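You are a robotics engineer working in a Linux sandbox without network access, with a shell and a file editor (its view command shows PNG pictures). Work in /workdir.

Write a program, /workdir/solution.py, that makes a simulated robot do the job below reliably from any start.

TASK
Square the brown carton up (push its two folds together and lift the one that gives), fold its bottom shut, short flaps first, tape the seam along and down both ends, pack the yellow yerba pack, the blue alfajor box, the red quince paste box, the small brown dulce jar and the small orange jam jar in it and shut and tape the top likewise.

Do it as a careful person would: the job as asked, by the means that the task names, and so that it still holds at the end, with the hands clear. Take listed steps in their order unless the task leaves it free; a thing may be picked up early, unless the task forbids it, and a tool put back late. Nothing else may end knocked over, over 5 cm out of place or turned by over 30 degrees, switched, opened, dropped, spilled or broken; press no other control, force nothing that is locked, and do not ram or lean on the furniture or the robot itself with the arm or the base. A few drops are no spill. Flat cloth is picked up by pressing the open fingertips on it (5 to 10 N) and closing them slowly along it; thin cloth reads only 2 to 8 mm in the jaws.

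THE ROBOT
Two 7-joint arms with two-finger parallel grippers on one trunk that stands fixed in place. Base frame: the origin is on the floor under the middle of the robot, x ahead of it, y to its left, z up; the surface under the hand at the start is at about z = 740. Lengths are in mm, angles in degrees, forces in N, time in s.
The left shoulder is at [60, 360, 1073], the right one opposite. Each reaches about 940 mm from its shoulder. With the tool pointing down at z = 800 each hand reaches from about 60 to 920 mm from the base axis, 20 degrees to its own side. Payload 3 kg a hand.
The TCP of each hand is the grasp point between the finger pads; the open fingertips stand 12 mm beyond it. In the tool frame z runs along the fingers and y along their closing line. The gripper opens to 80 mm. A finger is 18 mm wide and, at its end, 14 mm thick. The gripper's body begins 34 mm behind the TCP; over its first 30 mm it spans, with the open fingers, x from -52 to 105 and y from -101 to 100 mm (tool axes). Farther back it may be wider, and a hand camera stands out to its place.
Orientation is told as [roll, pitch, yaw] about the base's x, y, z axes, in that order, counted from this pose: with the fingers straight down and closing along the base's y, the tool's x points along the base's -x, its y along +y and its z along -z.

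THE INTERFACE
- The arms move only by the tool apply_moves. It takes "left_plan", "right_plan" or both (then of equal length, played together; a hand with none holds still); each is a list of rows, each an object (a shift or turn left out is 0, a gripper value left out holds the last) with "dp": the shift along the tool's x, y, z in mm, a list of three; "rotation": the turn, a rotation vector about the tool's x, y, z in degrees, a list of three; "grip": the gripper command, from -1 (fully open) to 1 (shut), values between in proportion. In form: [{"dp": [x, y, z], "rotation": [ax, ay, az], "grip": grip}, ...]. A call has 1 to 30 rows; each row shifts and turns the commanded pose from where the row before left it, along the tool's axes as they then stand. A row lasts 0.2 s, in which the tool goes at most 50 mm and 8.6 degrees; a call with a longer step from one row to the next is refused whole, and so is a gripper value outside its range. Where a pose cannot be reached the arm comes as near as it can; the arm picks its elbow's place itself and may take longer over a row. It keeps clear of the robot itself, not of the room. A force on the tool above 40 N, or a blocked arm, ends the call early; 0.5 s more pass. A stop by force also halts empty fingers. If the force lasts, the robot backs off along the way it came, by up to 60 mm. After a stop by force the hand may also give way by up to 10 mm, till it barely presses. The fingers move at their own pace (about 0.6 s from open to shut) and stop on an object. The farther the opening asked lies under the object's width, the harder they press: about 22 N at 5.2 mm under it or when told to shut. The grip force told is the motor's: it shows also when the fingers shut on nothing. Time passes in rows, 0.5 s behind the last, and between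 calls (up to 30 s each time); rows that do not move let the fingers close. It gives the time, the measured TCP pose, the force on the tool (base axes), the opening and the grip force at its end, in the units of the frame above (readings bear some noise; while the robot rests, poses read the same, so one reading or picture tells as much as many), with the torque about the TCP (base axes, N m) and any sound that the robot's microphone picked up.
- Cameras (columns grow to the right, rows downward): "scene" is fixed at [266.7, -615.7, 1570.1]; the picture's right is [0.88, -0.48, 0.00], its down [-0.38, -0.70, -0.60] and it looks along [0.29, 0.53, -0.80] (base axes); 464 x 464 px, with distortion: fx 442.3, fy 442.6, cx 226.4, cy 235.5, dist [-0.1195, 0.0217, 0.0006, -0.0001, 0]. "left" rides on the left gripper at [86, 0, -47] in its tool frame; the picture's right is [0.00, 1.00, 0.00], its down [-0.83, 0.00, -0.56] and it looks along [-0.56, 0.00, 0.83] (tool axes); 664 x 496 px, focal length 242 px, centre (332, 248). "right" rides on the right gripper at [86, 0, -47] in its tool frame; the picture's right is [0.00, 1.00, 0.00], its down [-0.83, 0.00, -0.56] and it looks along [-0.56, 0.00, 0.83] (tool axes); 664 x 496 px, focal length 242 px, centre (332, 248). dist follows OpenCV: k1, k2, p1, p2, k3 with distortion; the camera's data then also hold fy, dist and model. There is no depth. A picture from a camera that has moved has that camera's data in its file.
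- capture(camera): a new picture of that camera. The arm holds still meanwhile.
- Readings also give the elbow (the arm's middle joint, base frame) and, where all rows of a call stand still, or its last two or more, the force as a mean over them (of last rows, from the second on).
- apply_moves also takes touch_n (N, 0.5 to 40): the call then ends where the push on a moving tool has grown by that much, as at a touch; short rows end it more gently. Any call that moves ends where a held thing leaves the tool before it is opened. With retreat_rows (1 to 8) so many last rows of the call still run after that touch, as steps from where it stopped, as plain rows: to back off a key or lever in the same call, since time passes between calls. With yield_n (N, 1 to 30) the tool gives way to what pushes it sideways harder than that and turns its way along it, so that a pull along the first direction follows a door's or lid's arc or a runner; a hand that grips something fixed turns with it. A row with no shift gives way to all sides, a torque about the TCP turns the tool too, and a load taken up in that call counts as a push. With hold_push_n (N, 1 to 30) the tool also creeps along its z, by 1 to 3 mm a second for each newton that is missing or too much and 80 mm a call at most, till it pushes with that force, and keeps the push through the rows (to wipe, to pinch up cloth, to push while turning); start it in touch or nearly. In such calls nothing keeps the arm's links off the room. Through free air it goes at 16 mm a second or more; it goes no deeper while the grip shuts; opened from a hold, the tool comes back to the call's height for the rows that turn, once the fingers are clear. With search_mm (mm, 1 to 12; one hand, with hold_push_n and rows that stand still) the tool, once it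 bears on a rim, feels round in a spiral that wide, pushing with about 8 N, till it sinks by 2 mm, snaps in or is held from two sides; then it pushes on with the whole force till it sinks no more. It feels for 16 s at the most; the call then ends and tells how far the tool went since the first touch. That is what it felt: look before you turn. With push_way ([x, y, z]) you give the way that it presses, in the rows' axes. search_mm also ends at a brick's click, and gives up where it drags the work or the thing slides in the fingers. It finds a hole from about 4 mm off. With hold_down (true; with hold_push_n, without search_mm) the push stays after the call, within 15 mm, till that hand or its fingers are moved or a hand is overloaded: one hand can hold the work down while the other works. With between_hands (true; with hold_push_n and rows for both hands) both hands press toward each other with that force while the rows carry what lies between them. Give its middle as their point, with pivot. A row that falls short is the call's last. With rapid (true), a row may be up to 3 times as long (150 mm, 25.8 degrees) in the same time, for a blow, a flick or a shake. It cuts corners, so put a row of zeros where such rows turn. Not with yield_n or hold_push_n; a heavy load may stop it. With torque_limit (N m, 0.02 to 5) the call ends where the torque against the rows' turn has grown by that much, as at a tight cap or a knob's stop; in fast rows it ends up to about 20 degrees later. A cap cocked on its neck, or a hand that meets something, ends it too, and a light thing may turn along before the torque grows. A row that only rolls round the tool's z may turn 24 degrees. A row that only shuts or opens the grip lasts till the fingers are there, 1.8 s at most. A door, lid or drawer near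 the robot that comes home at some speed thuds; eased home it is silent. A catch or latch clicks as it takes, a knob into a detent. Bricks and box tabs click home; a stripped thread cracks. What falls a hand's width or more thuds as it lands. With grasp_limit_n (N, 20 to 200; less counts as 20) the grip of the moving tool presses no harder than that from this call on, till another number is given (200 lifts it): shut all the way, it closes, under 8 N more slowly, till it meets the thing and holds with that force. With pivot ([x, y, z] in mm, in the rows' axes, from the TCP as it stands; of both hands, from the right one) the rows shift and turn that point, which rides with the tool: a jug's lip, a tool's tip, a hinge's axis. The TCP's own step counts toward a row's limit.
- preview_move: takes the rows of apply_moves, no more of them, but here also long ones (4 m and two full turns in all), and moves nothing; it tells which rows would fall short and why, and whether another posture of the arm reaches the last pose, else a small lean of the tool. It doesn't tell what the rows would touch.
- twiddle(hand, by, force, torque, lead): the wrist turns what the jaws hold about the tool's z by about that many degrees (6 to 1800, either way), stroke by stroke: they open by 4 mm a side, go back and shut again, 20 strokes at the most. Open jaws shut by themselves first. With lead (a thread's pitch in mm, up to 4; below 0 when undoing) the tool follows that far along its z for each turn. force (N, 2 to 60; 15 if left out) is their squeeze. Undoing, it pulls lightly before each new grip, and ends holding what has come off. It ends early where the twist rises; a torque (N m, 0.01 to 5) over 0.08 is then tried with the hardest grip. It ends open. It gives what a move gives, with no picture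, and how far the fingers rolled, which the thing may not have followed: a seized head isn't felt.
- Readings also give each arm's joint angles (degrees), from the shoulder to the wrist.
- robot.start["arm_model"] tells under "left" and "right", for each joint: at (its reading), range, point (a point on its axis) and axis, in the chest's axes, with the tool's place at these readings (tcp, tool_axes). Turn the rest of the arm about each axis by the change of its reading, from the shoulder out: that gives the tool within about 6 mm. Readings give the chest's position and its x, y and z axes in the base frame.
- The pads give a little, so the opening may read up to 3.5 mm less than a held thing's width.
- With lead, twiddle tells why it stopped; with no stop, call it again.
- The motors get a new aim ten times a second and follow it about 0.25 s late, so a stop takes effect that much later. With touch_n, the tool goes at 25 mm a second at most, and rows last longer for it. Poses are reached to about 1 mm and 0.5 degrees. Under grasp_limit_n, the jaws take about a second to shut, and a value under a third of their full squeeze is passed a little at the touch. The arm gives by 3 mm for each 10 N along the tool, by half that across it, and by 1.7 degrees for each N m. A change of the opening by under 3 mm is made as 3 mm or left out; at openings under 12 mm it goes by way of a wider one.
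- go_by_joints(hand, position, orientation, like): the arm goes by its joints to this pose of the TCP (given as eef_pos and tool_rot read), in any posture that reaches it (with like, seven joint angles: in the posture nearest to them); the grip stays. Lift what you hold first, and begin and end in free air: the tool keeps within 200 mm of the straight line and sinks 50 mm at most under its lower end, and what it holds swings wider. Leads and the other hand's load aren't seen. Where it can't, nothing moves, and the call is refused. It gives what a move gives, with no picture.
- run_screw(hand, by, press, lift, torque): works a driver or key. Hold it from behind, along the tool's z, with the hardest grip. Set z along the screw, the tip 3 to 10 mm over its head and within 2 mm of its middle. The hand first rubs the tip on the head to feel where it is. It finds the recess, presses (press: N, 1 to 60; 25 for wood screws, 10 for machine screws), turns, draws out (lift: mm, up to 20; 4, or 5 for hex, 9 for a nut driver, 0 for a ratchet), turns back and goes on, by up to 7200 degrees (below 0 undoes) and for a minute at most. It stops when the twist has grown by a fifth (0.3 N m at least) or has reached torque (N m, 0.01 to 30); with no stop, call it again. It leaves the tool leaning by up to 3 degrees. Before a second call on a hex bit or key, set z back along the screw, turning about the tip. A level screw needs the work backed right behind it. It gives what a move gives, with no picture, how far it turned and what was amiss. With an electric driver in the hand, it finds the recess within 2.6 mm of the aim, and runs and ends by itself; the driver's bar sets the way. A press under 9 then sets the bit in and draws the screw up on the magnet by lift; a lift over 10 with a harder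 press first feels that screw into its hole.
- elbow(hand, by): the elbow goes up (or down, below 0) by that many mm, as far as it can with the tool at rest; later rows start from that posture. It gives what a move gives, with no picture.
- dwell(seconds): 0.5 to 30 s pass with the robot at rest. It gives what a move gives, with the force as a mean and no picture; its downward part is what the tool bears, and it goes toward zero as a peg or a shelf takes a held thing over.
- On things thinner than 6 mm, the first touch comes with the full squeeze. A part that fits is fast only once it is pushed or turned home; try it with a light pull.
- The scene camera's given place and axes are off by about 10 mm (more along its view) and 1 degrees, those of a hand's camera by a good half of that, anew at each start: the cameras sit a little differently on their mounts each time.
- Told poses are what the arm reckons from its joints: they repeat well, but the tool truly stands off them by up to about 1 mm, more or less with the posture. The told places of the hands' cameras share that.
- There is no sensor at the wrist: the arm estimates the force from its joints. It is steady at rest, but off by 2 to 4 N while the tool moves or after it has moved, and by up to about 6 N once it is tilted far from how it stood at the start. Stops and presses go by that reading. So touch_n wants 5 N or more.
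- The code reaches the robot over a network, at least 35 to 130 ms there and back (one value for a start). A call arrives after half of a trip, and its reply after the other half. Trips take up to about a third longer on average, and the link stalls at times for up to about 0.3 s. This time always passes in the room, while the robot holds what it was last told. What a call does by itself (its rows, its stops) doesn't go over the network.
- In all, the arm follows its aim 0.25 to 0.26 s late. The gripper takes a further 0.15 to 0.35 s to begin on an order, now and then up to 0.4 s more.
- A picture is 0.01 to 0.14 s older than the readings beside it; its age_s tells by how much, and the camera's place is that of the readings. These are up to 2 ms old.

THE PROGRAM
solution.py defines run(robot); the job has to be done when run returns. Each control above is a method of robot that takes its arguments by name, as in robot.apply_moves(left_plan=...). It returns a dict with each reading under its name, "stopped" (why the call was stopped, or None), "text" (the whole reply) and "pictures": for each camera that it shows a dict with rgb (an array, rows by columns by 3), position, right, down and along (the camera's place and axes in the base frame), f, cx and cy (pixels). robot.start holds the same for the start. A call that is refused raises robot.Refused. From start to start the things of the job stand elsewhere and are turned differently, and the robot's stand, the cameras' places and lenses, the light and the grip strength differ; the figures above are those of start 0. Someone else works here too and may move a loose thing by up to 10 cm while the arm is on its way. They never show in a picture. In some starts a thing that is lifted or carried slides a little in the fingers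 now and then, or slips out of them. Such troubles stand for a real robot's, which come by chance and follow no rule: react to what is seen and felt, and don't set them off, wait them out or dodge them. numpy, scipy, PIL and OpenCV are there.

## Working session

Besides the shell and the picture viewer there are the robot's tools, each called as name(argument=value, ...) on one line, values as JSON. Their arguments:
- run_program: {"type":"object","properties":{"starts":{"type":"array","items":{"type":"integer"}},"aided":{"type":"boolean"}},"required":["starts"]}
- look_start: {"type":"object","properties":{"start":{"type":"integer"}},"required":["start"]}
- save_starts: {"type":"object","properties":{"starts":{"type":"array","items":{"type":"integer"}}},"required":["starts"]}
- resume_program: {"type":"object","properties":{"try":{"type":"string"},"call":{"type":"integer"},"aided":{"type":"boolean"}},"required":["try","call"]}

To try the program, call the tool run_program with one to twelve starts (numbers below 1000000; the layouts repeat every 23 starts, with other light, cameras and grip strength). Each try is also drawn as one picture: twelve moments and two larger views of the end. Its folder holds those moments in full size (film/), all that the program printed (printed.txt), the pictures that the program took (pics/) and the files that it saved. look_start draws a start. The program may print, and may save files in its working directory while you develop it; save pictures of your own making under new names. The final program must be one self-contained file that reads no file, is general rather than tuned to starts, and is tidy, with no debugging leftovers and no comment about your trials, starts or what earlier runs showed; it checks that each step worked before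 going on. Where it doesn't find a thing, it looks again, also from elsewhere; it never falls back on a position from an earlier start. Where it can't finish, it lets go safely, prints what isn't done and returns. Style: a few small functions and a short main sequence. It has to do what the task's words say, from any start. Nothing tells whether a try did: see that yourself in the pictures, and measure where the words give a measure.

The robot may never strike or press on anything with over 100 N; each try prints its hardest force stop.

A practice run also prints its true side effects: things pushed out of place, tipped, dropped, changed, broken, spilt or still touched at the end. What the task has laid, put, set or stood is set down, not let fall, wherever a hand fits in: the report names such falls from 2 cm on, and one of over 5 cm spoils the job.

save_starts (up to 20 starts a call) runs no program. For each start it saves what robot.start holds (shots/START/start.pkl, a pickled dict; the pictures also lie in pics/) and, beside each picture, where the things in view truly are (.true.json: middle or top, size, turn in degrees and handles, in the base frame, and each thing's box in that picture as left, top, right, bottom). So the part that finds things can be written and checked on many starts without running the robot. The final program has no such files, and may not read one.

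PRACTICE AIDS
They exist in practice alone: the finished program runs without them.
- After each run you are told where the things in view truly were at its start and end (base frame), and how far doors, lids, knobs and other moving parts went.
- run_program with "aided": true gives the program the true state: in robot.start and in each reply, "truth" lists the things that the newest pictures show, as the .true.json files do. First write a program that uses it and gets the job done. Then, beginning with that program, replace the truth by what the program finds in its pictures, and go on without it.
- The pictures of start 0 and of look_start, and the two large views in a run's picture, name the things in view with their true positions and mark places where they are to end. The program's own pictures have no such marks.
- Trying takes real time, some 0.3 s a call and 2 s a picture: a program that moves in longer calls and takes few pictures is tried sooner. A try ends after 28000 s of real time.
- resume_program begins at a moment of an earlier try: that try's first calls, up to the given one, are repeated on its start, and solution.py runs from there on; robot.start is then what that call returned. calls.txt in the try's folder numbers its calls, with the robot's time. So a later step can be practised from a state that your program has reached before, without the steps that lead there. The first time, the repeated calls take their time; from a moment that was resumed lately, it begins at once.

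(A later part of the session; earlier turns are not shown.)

```bash
cd /workdir/dev; ls; wc -l src/*.py; cat src/a_base.py src/b_cam.py
```

```text
a.png
addlay.py
aik.py
aik0.py
b.png
b.sh
bak068
bak074
bak079
bak082
bak093
bak094
bak095
bak103
c1.py
c2.py
c3.py
c4.py
c5.py
cam.py
clamp0.py
cmp.py
cs.py
e1.py
e10.py
e11.py
e12.py
e13.py
e14.py
e15.py
e16.py
e17.py
e18.py
e19.py
e2.py
e3.py
e4.py
e5.py
e6.py
e6.sh
e7.py
e8.py
e9.py
ed.py
exp1.py
exp2.py
exp3.py
exp4.py
exp5.py
exp6.py
fin.sh
fl.py
fl2.py
flap0.py
g1.py
g10.py
g11.py
g12.py
g13.py
g14.py
g15.py
g16.py
g2.py
g3.py
g4.py
g5.py
g6.py
g7.py
g8.py
g9.py
gun0.py
k1.py
k10.py
k11.py
k12.py
k2.py
k3.py
k4.py
k5.py
k6.py
k7.py
k8.py
k9.py
kin.py
lay.py
layouts.json
lg.sh
lib0.py
m0.png
m1.png
m1.txt
m2.txt
mk.sh
mk2.sh
mklay.py
mock.py
mont.py
mounts034.pkl
p0.py
p1.py
p2.py
p3.py
p4.py
p5.py
p6.py
p7.py
p8.py
pk.py
q1.py
q2.py
q3.py
q4.py
q5.py
q6.py
q7.py
q8.py
q9.py
rp.py
s1.py
sites
sites.py
src
t.py
t1.py
tape0.py
tp.py
tr.py
v.py
v1.py
v2.py
v3.py
v4.py
v5.py
v6.py
variant.txt
vf.py
  455 src/a_base.py
  222 src/b_cam.py
   82 src/c_things.py
  165 src/d_scene.py
  254 src/e_plans.py
  519 src/f_steps.py
  121 src/x_dev.py
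 1818 total
"""Squares a flat carton, shuts and tapes its bottom, packs five goods in it, and shuts and tapes its top.

The things are found by fitting models of them to the hand cameras' pictures. Each step is a set of strokes in the
carton's frame; a model of the arms chooses the site and the postures for them, and the way there. STEPS, at the
end, lists the job. Every step checks its result, and is tried again if that is wanting.
"""
import re

import cv2
import numpy as np
from scipy.optimize import least_squares
from scipy.spatial.transform import Rotation

HANDS = ('left', 'right')


class Trouble(Exception):
    """A step did not work."""


def require(condition, complaint):
    if not condition:
        raise Trouble(complaint)


# ---------------------------------------------------------------- poses (4 x 4, mm and degrees)

def shift(x=0.0, y=0.0, z=0.0):
    pose = np.eye(4)
    pose[:3, 3] = x, y, z
    return pose


def spin(vector):
    pose = np.eye(4)
    pose[:3, :3] = Rotation.from_rotvec(vector, degrees=True).as_matrix()
    return pose


def rx(a): return spin([a, 0, 0])
def ry(a): return spin([0, a, 0])
def rz(a): return spin([0, 0, a])
def sin(a): return np.sin(np.radians(a))
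def cos(a): return np.cos(np.radians(a))
def inv(pose): return np.linalg.inv(pose)
def norm(v): return np.linalg.norm(v, axis=-1)
def unit(v): return v / norm(v)[..., None]
def dot(a, b): return (a * b).sum(-1)
def wrap(a, period=360): return (a + period / 2) % period - period / 2
def heading(pose): return np.degrees(np.arctan2(pose[1, 0], pose[0, 0]))
def rotvec(pose): return Rotation.from_matrix(pose[:3, :3]).as_rotvec(degrees=True)
def apply(pose, points): return np.asarray(points, float) @ pose[:3, :3].T + pose[:3, 3]
def place(x, y, z, yaw): return shift(x, y, z) @ rz(yaw)
def raised(pose, height): return shift(0, 0, height) @ pose
def apart(a, b): return norm(a[:3, 3] - b[:3, 3]) + 2 * norm(rotvec(inv(a) @ b))


DOWN = ry(180)                      # fingers down, closing along y, camera towards -x
MIRROR = np.diag([1.0, -1.0, 1.0, 1.0])


def blend(a, b, f):
    pose = a @ spin(f * rotvec(inv(a) @ b))
    pose[:3, 3] = a[:3, 3] + f * (b[:3, 3] - a[:3, 3])
    return pose


def refine(plan, step, turn):
    """Splits the legs of a plan {hand: poses} evenly, for all its hands alike."""
    out = {hand: [poses[0]] for hand, poses in plan.items()}
    for k in range(1, len(next(iter(plan.values())))):
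        legs = [inv(poses[k - 1]) @ poses[k] for poses in plan.values()]
        n = int(max(max(norm(leg[:3, 3]) / step, norm(rotvec(leg)) / turn) for leg in legs)) + 1
        for hand, poses in plan.items():
            out[hand] += [blend(poses[k - 1], poses[k], i / n) for i in range(1, n + 1)]
    return out


def pair(frames, poses):
    """The left hand takes these poses in these frames, the right one their mirror images."""
    frames = frames if isinstance(frames, list) else [frames] * len(poses)
    return {'left': [f @ p for f, p in zip(frames, poses)],
            'right': [f @ MIRROR @ p @ MIRROR for f, p in zip(frames, poses)]}


def part(plan, start, stop=None):
    return {hand: poses[start:stop] for hand, poses in plan.items()}


def at(frame, strokes):
    """Puts strokes, which are pairs of a step length and a plan, into a frame."""
    return [(step, {hand: [frame @ pose for pose in poses] for hand, poses in plan.items()}) for step, plan in strokes]


def joined(strokes):
    """All poses of the strokes, as one plan."""
    plan = {hand: [pose for _, plan in strokes for pose in plan.get(hand, ())] for hand in HANDS}
    return {hand: poses for hand, poses in plan.items() if poses}


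# ---------------------------------------------------------------- the arms

SHOULDER = np.array([60.0, -360.0, 1073.0])         # of the right arm; the left is its mirror image
LOW = np.array([-164, -99, -164, 6, -164, -33, -209.0])
HIGH = np.array([164, 99, 164, 174, 164, 179, 119.0])
AXES = [2, 1, 2, 1, 2, 1, 2]                        # of the joints, each in its own frame
OFFSETS = (0, 0), (0, 0), (0, 0), (82.5, 316), (-82.5, 384), (0, 0), (-88, 207)     # x and z from the joint before
# balls (x, y, z, radius) that cover the arm, each in the frame of a joint, and those of the hand in the tool's frame
ARM_LINKS = [0, 0, 2, 2, 3, 3, 4, 4, 4, 4, 4, 5, 5]
ARM_BALLS = np.array([(0, 80, 0, 75), (0, -80, 0, 75), (0, 0, 156, 62), (0, 0, 236, 62), (0, 50, 0, 62),
                      (0, -50, 0, 62), (0, 0, -320, 58), (0, 0, -250, 58), (2, 62, -158, 38), (2, 64, -85, 46),
                      (2, 78, 0, 53), (0, -24, -19, 52), (-81, 0, -36, 48)], float)
HAND_BALLS = np.array([(0, 0, -193, 46), (0, 0, -132, 45), (86, 0, -70, 21), (50, 0, -88, 14), (-35, 0, -62, 18),
                       *((0, y, z, 24) for y in (-78, -39, 0, 39, 78) for z in (-57, -85)),
                       *((0, y, -8, 18) for y in (-40, 0, 40))], float)
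ELBOW, FOREARM, HAND = 4, 8, len(ARM_BALLS)         # where these parts begin among all the balls


def other_hand(hand):
    return HANDS[hand == 'left']


def sided(hand, pose):
    """Mirrors a pose of the left hand into one of the right hand, and back."""
    return MIRROR @ pose @ MIRROR if hand == 'left' else pose


def joint_frames(q):
    """The frames of the right arm's joints for rows of joint angles; the last one is the tool's."""
    frames = [shift(*SHOULDER)]
    for axis, (x, z), c, s in zip(AXES, OFFSETS, cos(q.T), sin(q.T)):
        step, a, b = np.tile(shift(x, 0, z), (len(q), 1, 1)), (axis + 1) % 3, (axis + 2) % 3
        step[:, a, a], step[:, a, b], step[:, b, a], step[:, b, b] = c, -s, s, c
        frames.append(frames[-1] @ step)
    return np.stack(frames[1:], 1)


def postures(hand, pose):
    """The joint angles that reach a pose, for many values of the last joint."""
    def angle(a, b, axis): return np.degrees(np.arctan2(dot(np.cross(a, b), axis), dot(a, b)))
    x, y, z, p = sided(hand, pose)[:3].T
    q7 = np.arange(LOW[6] + 1, HIGH[6], 3.0)
    offset = np.outer(cos(q7), x) - np.outer(sin(q7), y)
    a6 = np.cross(z, offset)
    reach = p - 207 * z + 88 * offset - SHOULDER
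    r, upper, fore = norm(reach), np.hypot(316, 82.5), np.hypot(384, 82.5)
    bend1, bend2 = np.arctan2(82.5, 316), np.arctan2(82.5, 384)
    found = []
    with np.errstate(invalid='ignore'):
        q4 = 180 + np.degrees(bend1 + bend2 - np.arccos((upper ** 2 + fore ** 2 - r ** 2) / (2 * upper * fore)))
        along = unit(reach - a6 * dot(reach, a6)[:, None])
        c = np.cos(np.arccos((fore ** 2 + r ** 2 - upper ** 2) / (2 * fore * r)) + bend2) * r / dot(reach, along)
        for sign in (1, -1):
            a5 = along * c[:, None] + sign * np.cross(a6, along) * np.sqrt(1 - c * c)[:, None]
            a4 = unit(np.cross(reach, a5))
            a3 = a5 * cos(q4)[:, None] - np.cross(a4, a5) * sin(q4)[:, None]
            for front in (1, -1):
                q1 = np.degrees(np.arctan2(front * a3[:, 1], front * a3[:, 0]))
                a2 = np.column_stack([-sin(q1), cos(q1), 0 * q1])
                found.append(np.column_stack([q1, front * np.degrees(np.arccos(a3[:, 2])), angle(a2, a4, a3), q4,
                                              angle(a4, a6, a5), angle(a5, z[None], a6), q7]))
        q = np.vstack(found)
        return q[((q > LOW) & (q < HIGH)).all(1) & (np.abs(q[:, 0]) < 115)]


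def joint_courses(hand, q, poses):
    """How the arm follows poses from rows of joint angles: with the least motion, shying from the joints' ends."""
    course = []
    for pose in poses:
        goal = sided(hand, pose)
        for shyness in (0.5, 0):
            frames = joint_frames(q)
            tool, axes = frames[:, -1], frames[:, range(7), :3, AXES].swapaxes(0, 1)
            rates = np.dstack([np.radians(np.cross(axes, tool[:, None, :3, 3] - frames[..., :3, 3])), axes])
            turn = np.degrees(np.cross(tool[:, :3, :3], goal[:3, :3], axis=-2).sum(-1)) / 2
            push = shyness * (np.clip(q, LOW + 16, HIGH - 16) - q)
            error = np.hstack([goal[:3, 3] - tool[:, :3, 3], turn]) - (push[..., None] * rates).sum(1)
            weights = np.linalg.solve(rates.swapaxes(1, 2) @ rates + 1e-4 * np.eye(6), error[..., None])
            q = q + push + (rates @ weights)[..., 0]
        course.append(q)
    return np.stack(course, 1)


def balls(hand, q, load=()):
    """Balls that cover an arm, its hand and the load, for any array of postures: centres and radii."""
    local = np.vstack([ARM_BALLS, HAND_BALLS, *load])
    frames = joint_frames(q.reshape(-1, 7))[:, ARM_LINKS + [6] * (len(local) - HAND)]
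    side = np.array([1, -1 if hand == 'left' else 1, 1])
    local[HAND:, :3] *= side
    centres = (frames[..., :3, :3] @ local[:, :3, None])[..., 0] + frames[..., :3, 3]
    return (centres * side).reshape(*q.shape[:-1], -1, 3), local[:, 3]


def ball_gaps(centres, radii, others, sizes):
    """The gaps between each of some balls and each of the others."""
    squares = dot(centres, centres)[..., None] + dot(others, others)[..., None, :]
    return np.sqrt(np.abs(squares - 2 * centres @ others.swapaxes(-1, -2))) - radii[:, None] - sizes


def shoulder_gap(centres, radii):
    """How near an arm comes to its own shoulder."""
    return ball_gaps(centres[..., FOREARM:, :], radii[FOREARM:], centres[..., :2, :], radii[:2]).min((-2, -1))


def block(pose, xs, ys, zs, pad=0):
    """An obstacle: a box in the given frame, padded all round."""
    low, high = np.array([xs, ys, zs], float).T
    return inv(pose @ shift(*(low + high) / 2)), (high - low) / 2, pad


def clearance(points, radii, blocks):
    """The least gap between each row of balls and the obstacles."""
    columns = points.reshape(-1, 3).T.copy()
    gap = np.full(columns.shape[1], 1e3)
    for to_local, half, pad in blocks:
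        d = np.abs(to_local[:3, :3] @ columns + to_local[:3, 3:]) - half[:, None]
        gap = np.minimum(gap, np.sqrt((np.maximum(d, 0) ** 2).sum(0)) + np.minimum(d.max(0), 0) - pad)
    return (gap.reshape(points.shape[:-1]) - radii).min(-1)


BODY = [block(np.eye(4), (-200, 140), (-450, 450), (0, 760)),
        *(block(np.eye(4), (60, 60), (y, y), (740, 1073), 115) for y in (-360, 360))]


def timeline(strokes):
    """The poses of the hands side by side; a hand that has no part in a stroke waits."""
    line = {hand: poses[:1] for hand, poses in joined(strokes).items()}
    for _, plan in strokes:
        for hand, poses in line.items():
            poses += plan.get(hand, poses[-1:] * len(next(iter(plan.values()))))
    return refine(line, 60, 12)


def rate_courses(hand, courses, poses, blocks):
    """For each course of an arm: its margin to joint ends, jerks and obstacles, its awkwardness, and its balls."""
    centres, radii = balls(hand, courses)
    short = norm(centres[:, :, HAND] - [apply(pose, HAND_BALLS[0, :3]) for pose in poses])
    elbow = centres[:, :, ELBOW:ELBOW + 2, 2].mean(2)
    jerk = np.abs(np.diff(courses, axis=1, prepend=courses[:, :1])).max(2)
    margins = [np.minimum(courses - LOW, HIGH - courses).min(2), courses[..., 3] - 35, 36 - 0.8 * jerk,
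               (elbow - 1000) / 4, 40 - 4 * short, 2 * shoulder_gap(centres, radii) - 14,
               clearance(centres[:, :, ELBOW:HAND], radii[ELBOW:HAND], blocks + BODY) - 8]
    cost = (1400 - elbow.mean(1)) / 60 + 0.01 * np.abs(courses[..., :3]).sum(2).mean(1)
    return np.min(margins, (0, 2)), cost, centres, radii


def best_courses(strokes, blocks, now=None, kept=()):
    """The arms' postures along strokes with the widest margin, also to each other: (margin, {hand: postures}).

    Only the first posture can be chosen, and not even that for the kept hands, which go on from where they are now.
    """
    courses, rated, chosen = {}, {}, {}
    for hand, poses in timeline(strokes).items():
        starts = now[hand][None] if hand in kept else postures(hand, poses[0])
        if not len(starts):
            return -99, {}
        courses[hand] = joint_courses(hand, starts[::len(starts) // 60 + 1], poses)
        rated[hand] = rate_courses(hand, courses[hand], poses, blocks)
    margins = {}
    for hand in list(courses) * len(courses):
        (margin, cost, centres, radii), other = rated[hand], other_hand(hand)
        if other in chosen:
            gaps = ball_gaps(centres, radii, rated[other][2][chosen[other]], radii)
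            gaps[..., HAND:, HAND:] = 99            # how near the hands come is the strokes' own affair
            margin = np.minimum(margin, gaps.min((1, 2, 3)) - 12)
        if now:
            cost = cost + 0.012 * np.abs(courses[hand][:, 0] - now[hand]).max(1)
        chosen[hand] = (np.minimum(margin, 17 + margin / 10) - cost).argmax()
        margins[hand] = margin[chosen[hand]]
    return min(margins.values()), {hand: courses[hand][k] for hand, k in chosen.items()}


def margin_of(hand, poses, blocks=()):
    """How easily one arm follows these poses; below zero it cannot."""
    return best_courses([(40, {hand: poses})], list(blocks))[0]


def swept(poses, local):
    """The balls that ride with a frame, at all of its poses."""
    return np.vstack([np.column_stack([apply(pose, local[:, :3]), local[:, 3]]) for pose in poses])


def least_gap(spheres, blocks):
    return clearance(spheres[:, :3], spheres[:, 3], blocks)


OUTWARD = {'left': np.array([0, 40, 15]), 'right': np.array([0, -40, 15])}


class Rig:
    """The robot: readings, straight moves and planned travel."""

    def __init__(self, robot):
        self.robot = robot
        self.load = {hand: () for hand in HANDS}
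        self.read(robot.start)
        self.aim = dict(self.pose)

    def read(self, reply):
        self.reply = reply
        self.pose = {hand: shift(*reply[hand + '_eef_pos']) @ rz(yaw) @ ry(pitch) @ rx(roll) @ DOWN
                     for hand in HANDS for roll, pitch, yaw in [reply[hand + '_tool_rot']]}
        self.q, self.force, self.opening = ({hand: np.array(reply[f'{hand}_{key}'], float) for hand in HANDS}
< truncated lines 449-551 >
...n ends) + extra for extra in (0, 70))):
            stops = [raised(end, max(top - end[2, 3], 0)) for end in ends] + [ends[1]]
            way = refine({hand: [ends[0], *stops]}, 30, 8)
            margin, courses = best_courses([(40, way)], blocks, self.q, [hand])
            course, gaps = courses[hand], self.gaps(hand, courses[hand], blocks)[0]
            margin = min(margin, best_courses(strokes, work, {**self.q, hand: course[-1]}, [hand])[0])
            if margin > 2 and gaps.min() > min(gaps[0], gaps[-1], 25) - 5:
                self.step_aside(other_hand(hand), course, 45)
                if self.gaps(hand, course)[1].min() > 25:
                    self.move({hand: stops}, 30)
                    return True
        return False

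    def travel(self, strokes, blocks, work=None, kept=(), then=()):
        """Goes round the blocks to where the strokes begin.

        The postures suit the strokes, the blocks at work and, if they can, the strokes that are to follow then.
        """
        work, plan = blocks if work is None else work, joined(strokes)
        there = [hand for hand in plan
                 if hand in kept or (self.load[hand] and self.go_straight(hand, strokes, blocks, work))]
        for kept, wanted, enough in ((there, then, 3), (there, (), -8), (kept, (), -8)):
            margin, courses = best_courses([*strokes, *wanted], work, self.q, kept)
            if margin > enough:
                break
        require(margin > -8, 'a place is out of reach')
        for hand, poses in timeline(strokes).items():
            if other_hand(hand) not in plan:
                self.step_aside(other_hand(hand), courses[hand][:len(poses)], 45)
        first = {hand: poses[:1] for hand, poses in plan.items() if hand not in kept}
        for hand, (pose,) in first.items():
            self.go_near(hand, courses[hand][0], pose, blocks)
        self.move(first)

    def hop(self, hand, q):
        """Goes by the joints to a posture. Returns whether the robot agreed to."""
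        pose = sided(hand, joint_frames(q[None])[0, -1])
        r = (pose @ DOWN)[:3, :3]
        yaw = np.degrees(np.arctan2(r[1, 0], r[0, 0]))
        r = rz(-yaw)[:3, :3] @ r
        angles = [np.degrees(np.arctan2(-r[1, 2], r[1, 1])), np.degrees(np.arctan2(-r[2, 0], r[0, 0])), yaw]
        try:
            reply = self.read(self.robot.go_by_joints(hand=hand, position=pose[:3, 3].tolist(),
                                                      orientation=[float(a) for a in angles], like=q.tolist()))
        except self.robot.Refused:
            return False
        self.aim[hand] = self.pose[hand] if reply['stopped'] else pose
        if reply['stopped']:
            raise Trouble(reply['stopped'])
        return True


# ---------------------------------------------------------------- pictures

TABLE = 740.0
UNSEEN = 0.4                        # the likeness given to what a picture does not show
# hue, saturation and least brightness, once the table's colour is balanced
COLOURS = {'card': (25, 39, 0.39, 1.1, 0.12), 'red': (-15, 14, 0.35, 1.1, 0.12),
           'orange': (16, 28, 0.55, 1.1, 0.38), 'yellow': (41, 75, 0.45, 1.1, 0.12), 'green': (72, 160, 0.1, 0.6, 0.08),
           'blue': (185, 240, 0.14, 1.1, 0.1), 'white': (-999, 999, -1, 0.225, 0.45), 'pale': (20, 90, -1, 0.6, 0.35),
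           'shaded white': (-999, 999, -1, 0.33, 0.2), 'shaded orange': (10, 28, 0.72, 1.1, 0.2)}


def box(xs, ys, zs):
    return np.array([(x, y, z) for x in xs for y in ys for z in zs], float)


def drum(x, y, radius, zs):
    return np.array([(x + radius * cos(a), y + radius * sin(a), z) for a in range(0, 360, 15) for z in zs])


def pick(image, spots, outside=UNSEEN):
    """The image's values at these pixel positions."""
    flat = spots.reshape(-1, 2).astype(np.float32)
    rows = np.resize(flat, (len(flat) // 1000 + 1, 1000, 2))
    values = cv2.remap(image, rows, None, cv2.INTER_LINEAR, borderValue=outside)
    return values.reshape(-1, *image.shape[2:])[:len(flat)].reshape(spots.shape[:-1] + image.shape[2:])


class Camera:
    """What is known about a hand camera: the error of its mount and its colour balance."""

    def __init__(self):
        self.mount, self.gain = np.eye(4), np.ones(3)


class View:
    """A picture from a hand camera."""

    def __init__(self, camera, picture):
        self.camera, self.rgb = camera, np.asarray(picture['rgb'], np.uint8)
        self.focal, self.centre = picture['f'], np.array([picture['cx'], picture['cy']]) - 0.5
        self.told = shift(*picture['position'])
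        self.told[:3, :3] = np.column_stack([picture['right'], picture['down'], picture['along']])
        self.smooth = cv2.GaussianBlur(self.rgb.astype(np.float32) / 255, (0, 0), 0.8)
        self.robot = self.hidden = np.zeros(self.rgb.shape[:2], np.uint8)

    @property
    def pose(self):
        return self.told @ self.camera.mount

    def project(self, points):
        pose = self.pose
        p = (points - pose[:3, 3]) @ pose[:3, :3]
        return self.centre + self.focal * p[..., :2] / np.maximum(p[..., 2:], 5)

    def cover(self, parts):
        """The pixels that these convex parts cover."""
        mask = np.zeros_like(self.hidden)
        for points in parts:
            eighths = (8 * self.project(points)).clip(-1e5, 1e5).astype(np.int32)
            cv2.fillConvexPoly(mask, cv2.convexHull(eighths), 1, shift=3)
        return mask

    def mask_robot(self, parts, spheres):
        """Marks the pixels that show the robot, which is given as convex parts and balls."""
        self.robot = self.hidden = self.cover(parts)
        for (*centre, radius), depth in zip(spheres, apply(inv(self.pose), spheres[:, :3])[:, 2]):
            if depth > 1.2 * radius:
                size = self.focal * radius * norm(centre - self.pose[:3, 3]) / depth ** 2
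                cv2.circle(self.robot, self.project(np.array(centre)).astype(int).tolist(), int(size), 1, -1)

    def likeness(self, colour):
        """How much each pixel has this colour, from 0 to 1."""
        balanced = self.smooth * self.camera.gain.astype(np.float32)
        hue, saturation, value = cv2.split(cv2.cvtColor(balanced, cv2.COLOR_RGB2HSV))
        hue, (h0, h1, s0, s1, v0) = wrap(hue - 120) + 120, COLOURS[colour]
        margin = np.minimum.reduce([(hue - h0) / 4, (h1 - hue) / 4, (saturation - s0) / 0.06, (s1 - saturation) / 0.06,
                                    (value - v0) / 0.08])
        return np.where(self.hidden, UNSEEN, np.clip(0.5 + margin, 0, 1)).astype(np.float32)

    def features(self):
        """The rays to striking spots, and what each looks like."""
        keys, codes = cv2.SIFT_create(1500, contrastThreshold=0.015, enable_precise_upscale=True).detectAndCompute(
            cv2.cvtColor(self.rgb, cv2.COLOR_RGB2GRAY), 1 - self.hidden)
        spots = (np.array([k.pt for k in keys]) - self.centre) / self.focal
        return np.column_stack([spots, np.ones(len(spots))]), np.sqrt(codes / codes.sum(1, keepdims=True))


def ray_miss(a, rays_a, b, rays_b):
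    """By how much (about pixels) the rays of two cameras miss each other."""
    between = inv(a) @ b
    essential = np.cross(between[:3, 3], between[:3, :3].T).T
    line_a, line_b = rays_b @ essential.T, rays_a @ essential
    return 240 * dot(rays_a, line_a) / np.hypot(norm(line_a[..., :2]), norm(line_b[..., :2]))


def calibrate(views, cameras):
    """Finds how the cameras really sit, from spots that the views share, and balances their colours on the table."""
    def residuals(x):
        for camera, error in zip(cameras, x.reshape(-1, 6)):
            camera.mount = shift(*error[:3]) @ spin(error[3:] / 10)
        return np.concatenate([ray_miss(a.pose, p, b.pose, q) for a, p, b, q in matches] + [x / 15])

    found, x = [view.features() for view in views], np.zeros(6 * len(cameras))
    for gate, scale in ((14, 2), (4, 0.7), (1.5, 0.4)):
        matches = []
        for i, j in zip(*np.triu_indices(len(views), 1)):
            (p, codes_p), (q, codes_q) = found[i], found[j]
            unlike = np.sqrt(np.maximum(2 - 2 * codes_p @ codes_q.T, 0))
            unlike[np.abs(ray_miss(views[i].pose, p[:, None], views[j].pose, q[None])) > gate] = 2
            best, (first, second) = unlike.argmin(1), np.partition(unlike, 1, 1)[:, :2].T
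            good = (first < 0.45) & (first < 0.75 * second) & (unlike.argmin(0)[best] == np.arange(len(p)))
            matches.append((views[i], p[good], views[j], q[best[good]]))
        x = least_squares(residuals, x, loss='cauchy', f_scale=scale).x
    residuals(x)
    top = box(range(300, 1000, 10), range(-750, 350, 10), [TABLE])
    for camera in cameras:
        rgb = np.vstack([pick(view.smooth, view.project(top), 0) for view in views if view.camera is camera])
        rgb = rgb[(rgb.min(1) > 0.25) & (rgb.max(1) < 0.94)]
        tint = rgb / rgb[:, 1:2]
        camera.gain = [1.1, 1, 0.8] / np.median(tint[(np.abs(tint - [1.1, 1, 0.8]) < 0.1).all(1)], 0)


def search(views, maps, parts, starts):
    """The place (x, y, yaw) near one of the starts where the parts cover most of their colour, and their rims least."""
    def merit(places):
        turned = (points[:, 0] + 1j * points[:, 1]) * np.exp(1j * np.radians(places[..., 2:]))
        turned += places[..., :1] + 1j * places[..., 1:2]
        placed = np.stack(np.broadcast_arrays(turned.real, turned.imag, points[:, 2] + TABLE), -1)
        return sum(pick(likeness, view.project(placed)) for view, likeness in zip(views, maps)) @ weights

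    rng, inner, outer = np.random.default_rng(0), [], []
    for points in parts:
        middle, (a, b) = points.mean(0), rng.choice(points, (2, 120 // len(parts)))
        inner += list(middle + 0.9 * (a + (b - a) * rng.random((len(a), 1)) - middle))
        upper = points[points[:, 2] >= middle[2]]
        outer += list(upper + 9 * unit((upper - middle) * [1, 1, 0]))
    points = np.array(inner + outer)
    weights = np.array([1 / len(inner)] * len(inner) + [-0.3 / len(outer)] * len(outer))
    best = starts[np.argsort(-merit(starts))[:24]]
    for size in 0.7 ** np.arange(9):
        options = best[:, None] + size * rng.normal(0, (25, 25, 15), (len(best), 24, 3)) * (np.arange(24) > 0)[:, None]
        best = options[np.arange(len(best)), merit(options).argmax(1)]
    return best[merit(best).argmax()]


def outline(view, likeness, parts, reach):
    """Spots along the parts' outline: their two corners, share and normal, and where the picture has that edge."""
    rows, first = [], 0
    for points in parts:
        uv = view.project(points)
        hull = cv2.convexHull(uv.astype(np.float32), returnPoints=False).ravel()
        for i, j in zip(hull, np.roll(hull, -1)):
            n = min(int(norm(uv[j] - uv[i]) / 5) + 1, 40)
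            rows += [(first + i, first + j, (k + 0.5) / n) for k in range(n) if norm(uv[j] - uv[i]) > 0.5]
        first += len(points)
    (i, j), share, corners = np.array(rows)[:, :2].T.astype(int), np.array(rows)[:, 2:], np.vstack(parts)
    spots = view.project(corners[i] + (corners[j] - corners[i]) * share)
    normal = unit(view.project(corners[j]) - view.project(corners[i]))[:, ::-1] * [1, -1]
    steps = np.arange(-reach - 2, reach + 2.1, 0.25)
    line = spots[:, None] + steps[:, None] * normal[:, None]
    free = (pick(view.cover(parts), spots + 3 * normal, 1) == 0) & (pick(view.hidden, line, 1).max(1) == 0)
    colour, rgb = pick(likeness, line), pick(view.smooth, line)
    drop = colour[:, :-16] - colour[:, 16:]
    best = (drop * norm(rgb[:, 11:-5] - rgb[:, 5:-11])).argmax(1)
    offset = np.where(drop[np.arange(len(best)), best] > 0.35, steps[best + 8], np.nan)
    return [a[free] for a in (i, j, share, normal, dot(spots, normal) + offset)]


def fit(views, maps, model, state):
    """Fits a model's place (x, y, yaw) and shape to its outline. Also gives the share of the outline that agrees."""
    def parts(x): return [apply(place(*x[:2], TABLE, x[2]), points) for points in model(*x[3:])]

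    def misses(x):
        corners = np.vstack(parts(x))
        return np.concatenate([dot(view.project(corners[i] + (corners[j] - corners[i]) * share), normal) - edge
                               for view, (i, j, share, normal, edge) in zip(views, outlines)])

    for reach, scale in ((12, 3), (8, 1.5), (4, 0.8), (3, 0.6)):
        outlines, start = [outline(view, likeness, parts(state), reach) for view, likeness in zip(views, maps)], state
        state = least_squares(lambda x: np.append(np.nan_to_num(misses(x)), (x - start) / 8), start,
                              loss='cauchy', f_scale=scale).x
    return state, (np.abs(misses(state)) < 2).sum() / max(len(misses(state)), 30)


def unfold(views, maps, model, pose, shape):
    """The angles of a model's hinged parts at which it covers most of its colour."""
    def merit(angles):
        parts = [apply(pose, points) for points in model(*angles)]
        return sum((likeness[view.cover(parts) > 0] - 0.5).sum() for view, likeness in zip(views, maps))

    for k in range(len(shape)):
        options = [np.array(shape) + change * np.eye(len(shape))[k] for change in range(-120, 121, 10)]
        shape = max(options, key=lambda angles: merit(angles) - 3 * abs(angles[k] - shape[k]))
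    return shape


def likely_places(views, maps, parts, area, yaw, turn):
    """Random places (x, y, yaw) of the area, most of them where the first part's middle shows the colour."""
    rng, middle = np.random.default_rng(0), parts[0].mean(0)
    points = np.insert(area, 2, TABLE + middle[2], 1)
    chance = sum(pick(likeness, view.project(points)) for view, likeness in zip(views, maps)).astype(float) ** 6
    yaws = yaw + rng.uniform(-turn, turn, 2500)
    spots = rng.choice(area, 2500, p=chance / chance.sum())
    spots = spots - np.outer(cos(yaws), middle[:2]) - np.outer(sin(yaws), [-middle[1], middle[0]])
    return np.column_stack([spots, yaws])


def locate(views, colour, model, guess, shape, area=None, turn=90):
    """Finds a thing near the guessed pose or, given an area's (x, y), anywhere: pose, shape and how well it fits."""
    def better(*fits): return max(fits, key=lambda found: found[1])
    maps, parts, known = [view.likeness(colour) for view in views], model(*shape), [*guess[:2, 3], heading(guess)]
    if area is None:
        options = [search(views, maps, parts, known + np.random.default_rng(0).normal(0, (20, 20, 8), (200, 3))), known]
    else:
        options = [search(views, maps, parts, likely_places(views, maps, parts, area, known[2], turn))]
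    state, quality = better(*(fit(views, maps, model, np.append(option, shape)) for option in options))
    if len(shape) and quality < 0.8:
        shape = unfold(views, maps, model, place(*state[:2], TABLE, state[2]), state[3:])
        state, quality = better((state, quality), fit(views, maps, model, np.append(state[:3], shape)))
    return place(*state[:2], TABLE, state[2]), wrap(state[3:]), quality
```

```bash
cd /workdir/dev; cat src/c_things.py src/d_scene.py
```

```text
# ---------------------------------------------------------------- the things, as convex parts above the table

# the colour that is looked for, length, width and height, in the order of packing
GOODS = {'yerba pack': ('yellow', 115, 55, 60), 'alfajor box': ('blue', 110, 52, 52), 'quince box': ('red', 75, 32, 45),
         'dulce jar': ('white', 51, 51, 68), 'jam jar': ('orange', 51, 51, 68)}
TRAY_FLOOR = 5
BOTTOM_UP, UPRIGHT = 181, 101       # the height of the walls' upper edge


def tube_parts(angle):
    """The carton on a long wall, opened by the angle; y points to the fold that stays down, x to the top flaps."""
    def walls(half, inset):
        rise = shift(0, -160 * cos(angle), 160 * sin(angle))
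        frames = ((shift(0, 120, 3.5) @ rx(180), 240), (shift(0, -120, 3.5) @ rx(180 - angle), 160),
                  (rise @ shift(0, -120, 3.5), 240), (rise @ shift(0, 120, 3.5) @ rx(-angle), 160))
        return np.vstack([apply(frame, box((-half, half), (inset, length - inset), (0, 3.5)))
                          for frame, length in frames])
    return [walls(130.5, 3), walls(50.5, 0)]


def standing(height):
    """The standing carton, x along it, by how far its upper flaps are folded in: left, right, far and near."""
    def ring(long, short, zs):
        return np.vstack([box((-long, long), (-83.3, 83.3), zs), box((-123, 123), (-short, short), zs)])

    def parts(*angles):
        hinges = ((0, 81.75, 117.5, 0.5), (180, 81.75, 117.5, 0.5), (-90, 122, 77, -3), (90, 122, 77, -3))
        return [np.vstack([ring(119.5, 80, (height - UPRIGHT, height)), ring(113, 76, [0])])] + [
            apply(rz(yaw) @ shift(0, out, height + up) @ rx(angle), box((-half, half), (-1.75, 1.75), (0, 81)))
            for (yaw, out, half, up), angle in zip(hinges, angles)]
    return parts


class Thing:
    """Something on the table: its colour, the parts that have it, the boxes to keep clear of, and where it was seen."""

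    def __init__(self, name, colour, model, boxes=None, shape=(), turn=90):
        self.name, self.colour, self.model, self.fixed, self.shape, self.turn = name, colour, model, boxes, shape, turn
        self.pose, self.on_table = None, False
        self.home = None                            # from where it was taken, until it is put back
        self.left_at = None                         # where the hand was when the thing last left it

    def boxes(self):
        corners = np.vstack(self.model(*self.shape))
        local = self.fixed or [(np.eye(4), *zip(corners.min(0), corners.max(0)))]
        return [(self.pose @ frame, *spans) for frame, *spans in local]

    def middle(self):
        return np.mean([apply(frame, box(*spans)) for frame, *spans in self.boxes()], (0, 1))


def good(name):
    colour, length, width, height = GOODS[name]
    top, half = TRAY_FLOOR + height, np.array([[-length, length], [-width, width]]) / 2
    if length > width:
        shown, boxes = box(*half - [-0.7, 0.7], (TRAY_FLOOR + 1, top - 1)), [(np.eye(4), *half, (0, top))]
    else:
        shown = drum(0, 0, width / 2 - 1, (top - (4 if colour == 'white' else 28), top - 2.5))
        boxes = [(rz(yaw), half[0], 0.42 * half[1], (0, top)) for yaw in range(0, 180, 45)]
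    return Thing(name, colour, lambda: [shown], boxes, turn=90 * (length > width))


def tape_gun(overturned=False):
    """Its handle and its roll's hub are red. When it lies overturned, its steel plate hides most of the hub."""
    frame, handle = np.eye(4), box((-152, -23.8), (-27, -7), (16, 44))
    parts = [drum(36.3, 9.3, 38, (53.4, 53.9)), handle]
    if overturned:
        frame, hub = shift(0, 0, 56) @ ry(-3.7) @ rx(180), drum(36.3, 9.3, 38, (4, 4.5))
        parts = [apply(frame, handle), apply(frame, hub[hub[:, 1] > 25])]
    boxes = [(frame, (-153, -20), (-30, -4), (0, 45)), (frame, (-19, 89), (-45, 63), (0, 58)),
             (frame, (80, 153), (-63, 10), (0, 58))]
    return Thing('tape gun', 'red', lambda: parts, boxes, turn=180)


def inventory():
    tray = [np.vstack([drum(x, y, 15, (0, 12)) for x in (-85, 85) for y in (-135, 135)])]
    return [Thing('carton', 'card', tube_parts, shape=(2,), turn=50),
            Thing('leaflet', 'white', lambda: [apply(ry(36), box((0, 2), (-210, 210), (0, 328)))],
                  [(ry(36), (0, 60), (-210, 210), (0, 328))], turn=20),
            tape_gun(), *map(good, GOODS), Thing('tray', 'green', lambda: tray)]


# ---------------------------------------------------------------- knowing where things are

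# places of the left and the right camera for looking round: x, y, z, yaw and pitch of the hand
LOOKOUTS = [((400, 200, 1250, 0, 15), (400, -300, 1250, 0, 15)),
            ((580, 20, 1200, 70, 0), (560, -600, 1200, 90, 10)),
            ((580, 200, 1170, 0, 15), (500, -600, 1170, 0, 15)),
            ((600, 400, 1200, -90, 10), (540, -130, 1200, -70, 0)),
            ((520, 100, 1180, -40, -10), (520, -400, 1180, 10, -12)),
            ((380, 180, 1130, -30, -10), (380, -330, 1130, 20, -10))]


class Scene:
    """The robot's idea of the table and of what is on it."""

    def __init__(self, rig):
        self.rig, self.cameras = rig, {hand: Camera() for hand in HANDS}
        self.things = {thing.name: thing for thing in inventory()}
        self.carton, self.gun = self.things['carton'], self.things['tape gun']
        self.edge, self.top = 250, TABLE + 220      # until it is surveyed, the table counts as full
        self.held = {}                              # hand: the thing, the hand's poses at and over it, and its width

    def others(self, *left_out):
        return [thing for thing in self.things.values() if thing.on_table and thing not in left_out]

    def blocks(self, *left_out, table=True):
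        top = [block(np.eye(4), (self.edge, 1400), (-1100, 600), (600, self.top))]
        return top * table + [block(*extent) for thing in self.others(*left_out) for extent in thing.boxes()]

    def look(self, hand):
        """A picture from a hand's camera, with its own fingers and the other arm masked."""
        rig, other = self.rig, other_hand(hand)
        view = View(self.cameras[hand], rig.robot.capture(camera=hand)['pictures'][hand])
        gap = rig.opening[hand] / 2
        own = [np.vstack([box((-11, 11), side * (gap + np.array([-3, 17])), [14]),
                          box((-13, 15), side * (gap + np.array([-3, 30])), [-38])]) for side in (-1, 1)]
        centres, radii = balls(other, rig.q[other], rig.load[other])
        view.mask_robot([apply(rig.pose[hand], points) for points in own + [box((-20, 0), (-100, 100), (-36, -34))]],
                        np.column_stack([centres, radii + 12]))
        return view

    def look_round(self):
        views = []
        for places in LOOKOUTS:
            poses = [place(x, y, z, yaw) @ ry(pitch) @ DOWN @ shift(-86, 0, 47) for x, y, z, yaw, pitch in places]
            self.rig.travel([(40, {hand: [pose] for hand, pose in zip(HANDS, poses)})], self.blocks())
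            views += [self.look(hand) for hand in HANDS]
        return views

    def survey(self):
        """Calibrates the cameras, and finds the table's front edge and all things."""
        self.rig.grip(HANDS, 80)
        views = self.look_round()
        calibrate(views, list(self.cameras.values()))
        lines = box(range(120, 600, 2), range(-700, 300, 20), [TABLE]).reshape(240, -1, 3)
        pale = sum(pick(view.likeness('pale'), view.project(lines)) for view in views).mean(1)
        self.edge = 126 + 2 * int(np.argmax(pale[6:] - pale[:-6]))
        half_hidden = [thing for thing in self.things.values() if not self.recognise(thing, views)]
        for thing in half_hidden:
            self.find(thing, views)
        self.top = TABLE

    def watch(self, thing, hands=HANDS, turn=0):
        """Pictures of a thing from above and from the side of each hand."""
        x, y, z = thing.middle()
        wide, height, plan = thing is self.carton, max(2 * z - TABLE + 90, TABLE + 320), {}
        for hand in hands:
            yaw = {'left': -110, 'right': 70}[hand] * wide + turn
            poses = [place(x, y, height, yaw + aside) @ shift(-60 - 170 * wide - back) @ ry(-15 * wide) @ DOWN
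                     for back in (0, 100) for aside in (0, 20, -20, 40, -40, 60, -60)]
            plan[hand] = [next((pose for pose in poses if margin_of(hand, [pose], self.blocks()) > 12), poses[0])]
        self.approach([(40, plan)], 80)
        return [self.look(hand) for hand in hands]

    def spot(self, thing, views, anywhere):
        """Fits a thing to the views, leaving out what other things hide."""
        for view in views:
            def distance(item): return norm(item.middle() - view.pose[:3, 3])
            screens = [other for other in self.others(thing) if other.middle()[2] > TABLE + 12
                       and (anywhere or distance(other) < distance(thing))]
            corners = [apply(frame, box(*spans)) for other in screens for frame, *spans in other.boxes()]
            view.hidden = view.robot | view.cover(corners)
        area = box(range(self.edge - 20, self.edge + 780, 6), range(-950, 450, 6), [0])[:, :2] if anywhere else None
        guess = np.eye(4) if thing.pose is None else thing.pose
        pose, shape, quality = locate(views, thing.colour, thing.model, guess, thing.shape, area, thing.turn)
        return pose if thing.turn else shift(*pose[:3, 3]), shape, quality

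    def recognise(self, thing, views):
        """Brings a thing's place and shape up to date, if the views show it well enough. Returns whether they do."""
        found = [] if thing.pose is None else [self.spot(thing, views, False)]
        if not found or found[0][2] < 0.6:
            found.append(self.spot(thing, views, True))
        pose, shape, quality = max(found, key=lambda result: result[2])
        shown = quality > (0.25 if thing.name == 'leaflet' else 0.45)
        if shown:
            thing.pose, thing.shape, thing.on_table = pose, shape, True
        return shown

    def find(self, thing, views=None, hands=HANDS):
        """Recognises a thing, looking again from elsewhere if need be. Returns the views."""
        for turn in (0, 30, -30, None):
            if turn != 0 or not views:
                views = self.look_round() if thing.pose is None or turn is None else self.watch(thing, hands, turn)
            if self.recognise(thing, views):
                return views
        raise Trouble(f'the {thing.name} is not to be found')

    def expect(self, pose=None, model=None, shape=None):
        """Looks for the carton as a step should have left it. Returns the views."""
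        carton = self.carton
        before = carton.pose, carton.model, carton.shape
        after = [old if new is None else new for old, new in zip(before, (pose, model, shape))]
        carton.pose, carton.model, carton.shape = after
        try:
            return self.find(carton)
        except Trouble:
            carton.pose, carton.model, carton.shape = before
            raise

    def approach(self, strokes, opening, *touched, kept=(), then=()):
        """Takes the hands round everything to where the strokes begin; empty ones are set to the opening."""
        empty = [hand for hand in joined(strokes) if hand not in (*kept, *self.held)]
        if empty:
            self.rig.grip(empty, opening)
        self.rig.travel(strokes, self.blocks(), self.blocks(*touched), kept, then)

    def reach(self, strokes, opening):
        """Approaches the carton, and makes sure that it has not been moved meanwhile."""
        carton, seen = self.carton, self.carton.pose
        self.approach(strokes, opening, carton)
        views = [self.look(hand) for hand in HANDS]
        pose, _, quality = self.spot(carton, views, False)
        if quality < 0.4:
            pose, _, quality = self.spot(carton, views, True)
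        if quality > 0.4 and apart(pose, seen) > 12:
            self.find(carton)
            require(apart(carton.pose, seen) < 8, 'the carton has been moved')
            self.approach(strokes, opening, carton)

    def choose_site(self, places, costs, tasks, spheres, slide=None):
        """The best of the places (x, y, yaw) for tasks in the carton's frame: clear of all things, and in reach."""
        def margins(site):
            if slide is not None:
                way = [blend(self.carton.pose, site, f) for f in np.linspace(0, 1, 9)]
                gaps = [least_gap(swept([pose], slide), things) for pose in way]
                yield 30 + 3 * (min(gaps) - min(gaps[0], 10))
            for k, strokes in enumerate(list(tasks)):       # the task that turned a place down last is tried first
                tasks.insert(0, tasks.pop(k))
                yield 1.5 * best_courses(at(site, strokes), everything)[0] + 3

        things, everything = self.blocks(self.carton, table=False) + BODY[1:], self.blocks(self.carton)
        spheres = np.vstack([spheres] + [swept(poses, HAND_BALLS) for task in tasks for poses in joined(task).values()])
        sites = [place(x, y, TABLE, yaw) for x, y, yaw in places]
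        hopes = np.array([min(least_gap(swept([site], spheres), things), 30) for site in sites]) - costs
        best, chosen = -999, None
        for k in np.argsort(-hopes):
            value = hopes[k]
            for margin in margins(sites[k]) if value > best else ():
                value = min(value, margin - costs[k])
                if value <= best:
                    break
            if value > best:
                best, chosen = value, sites[k]
        return chosen
```

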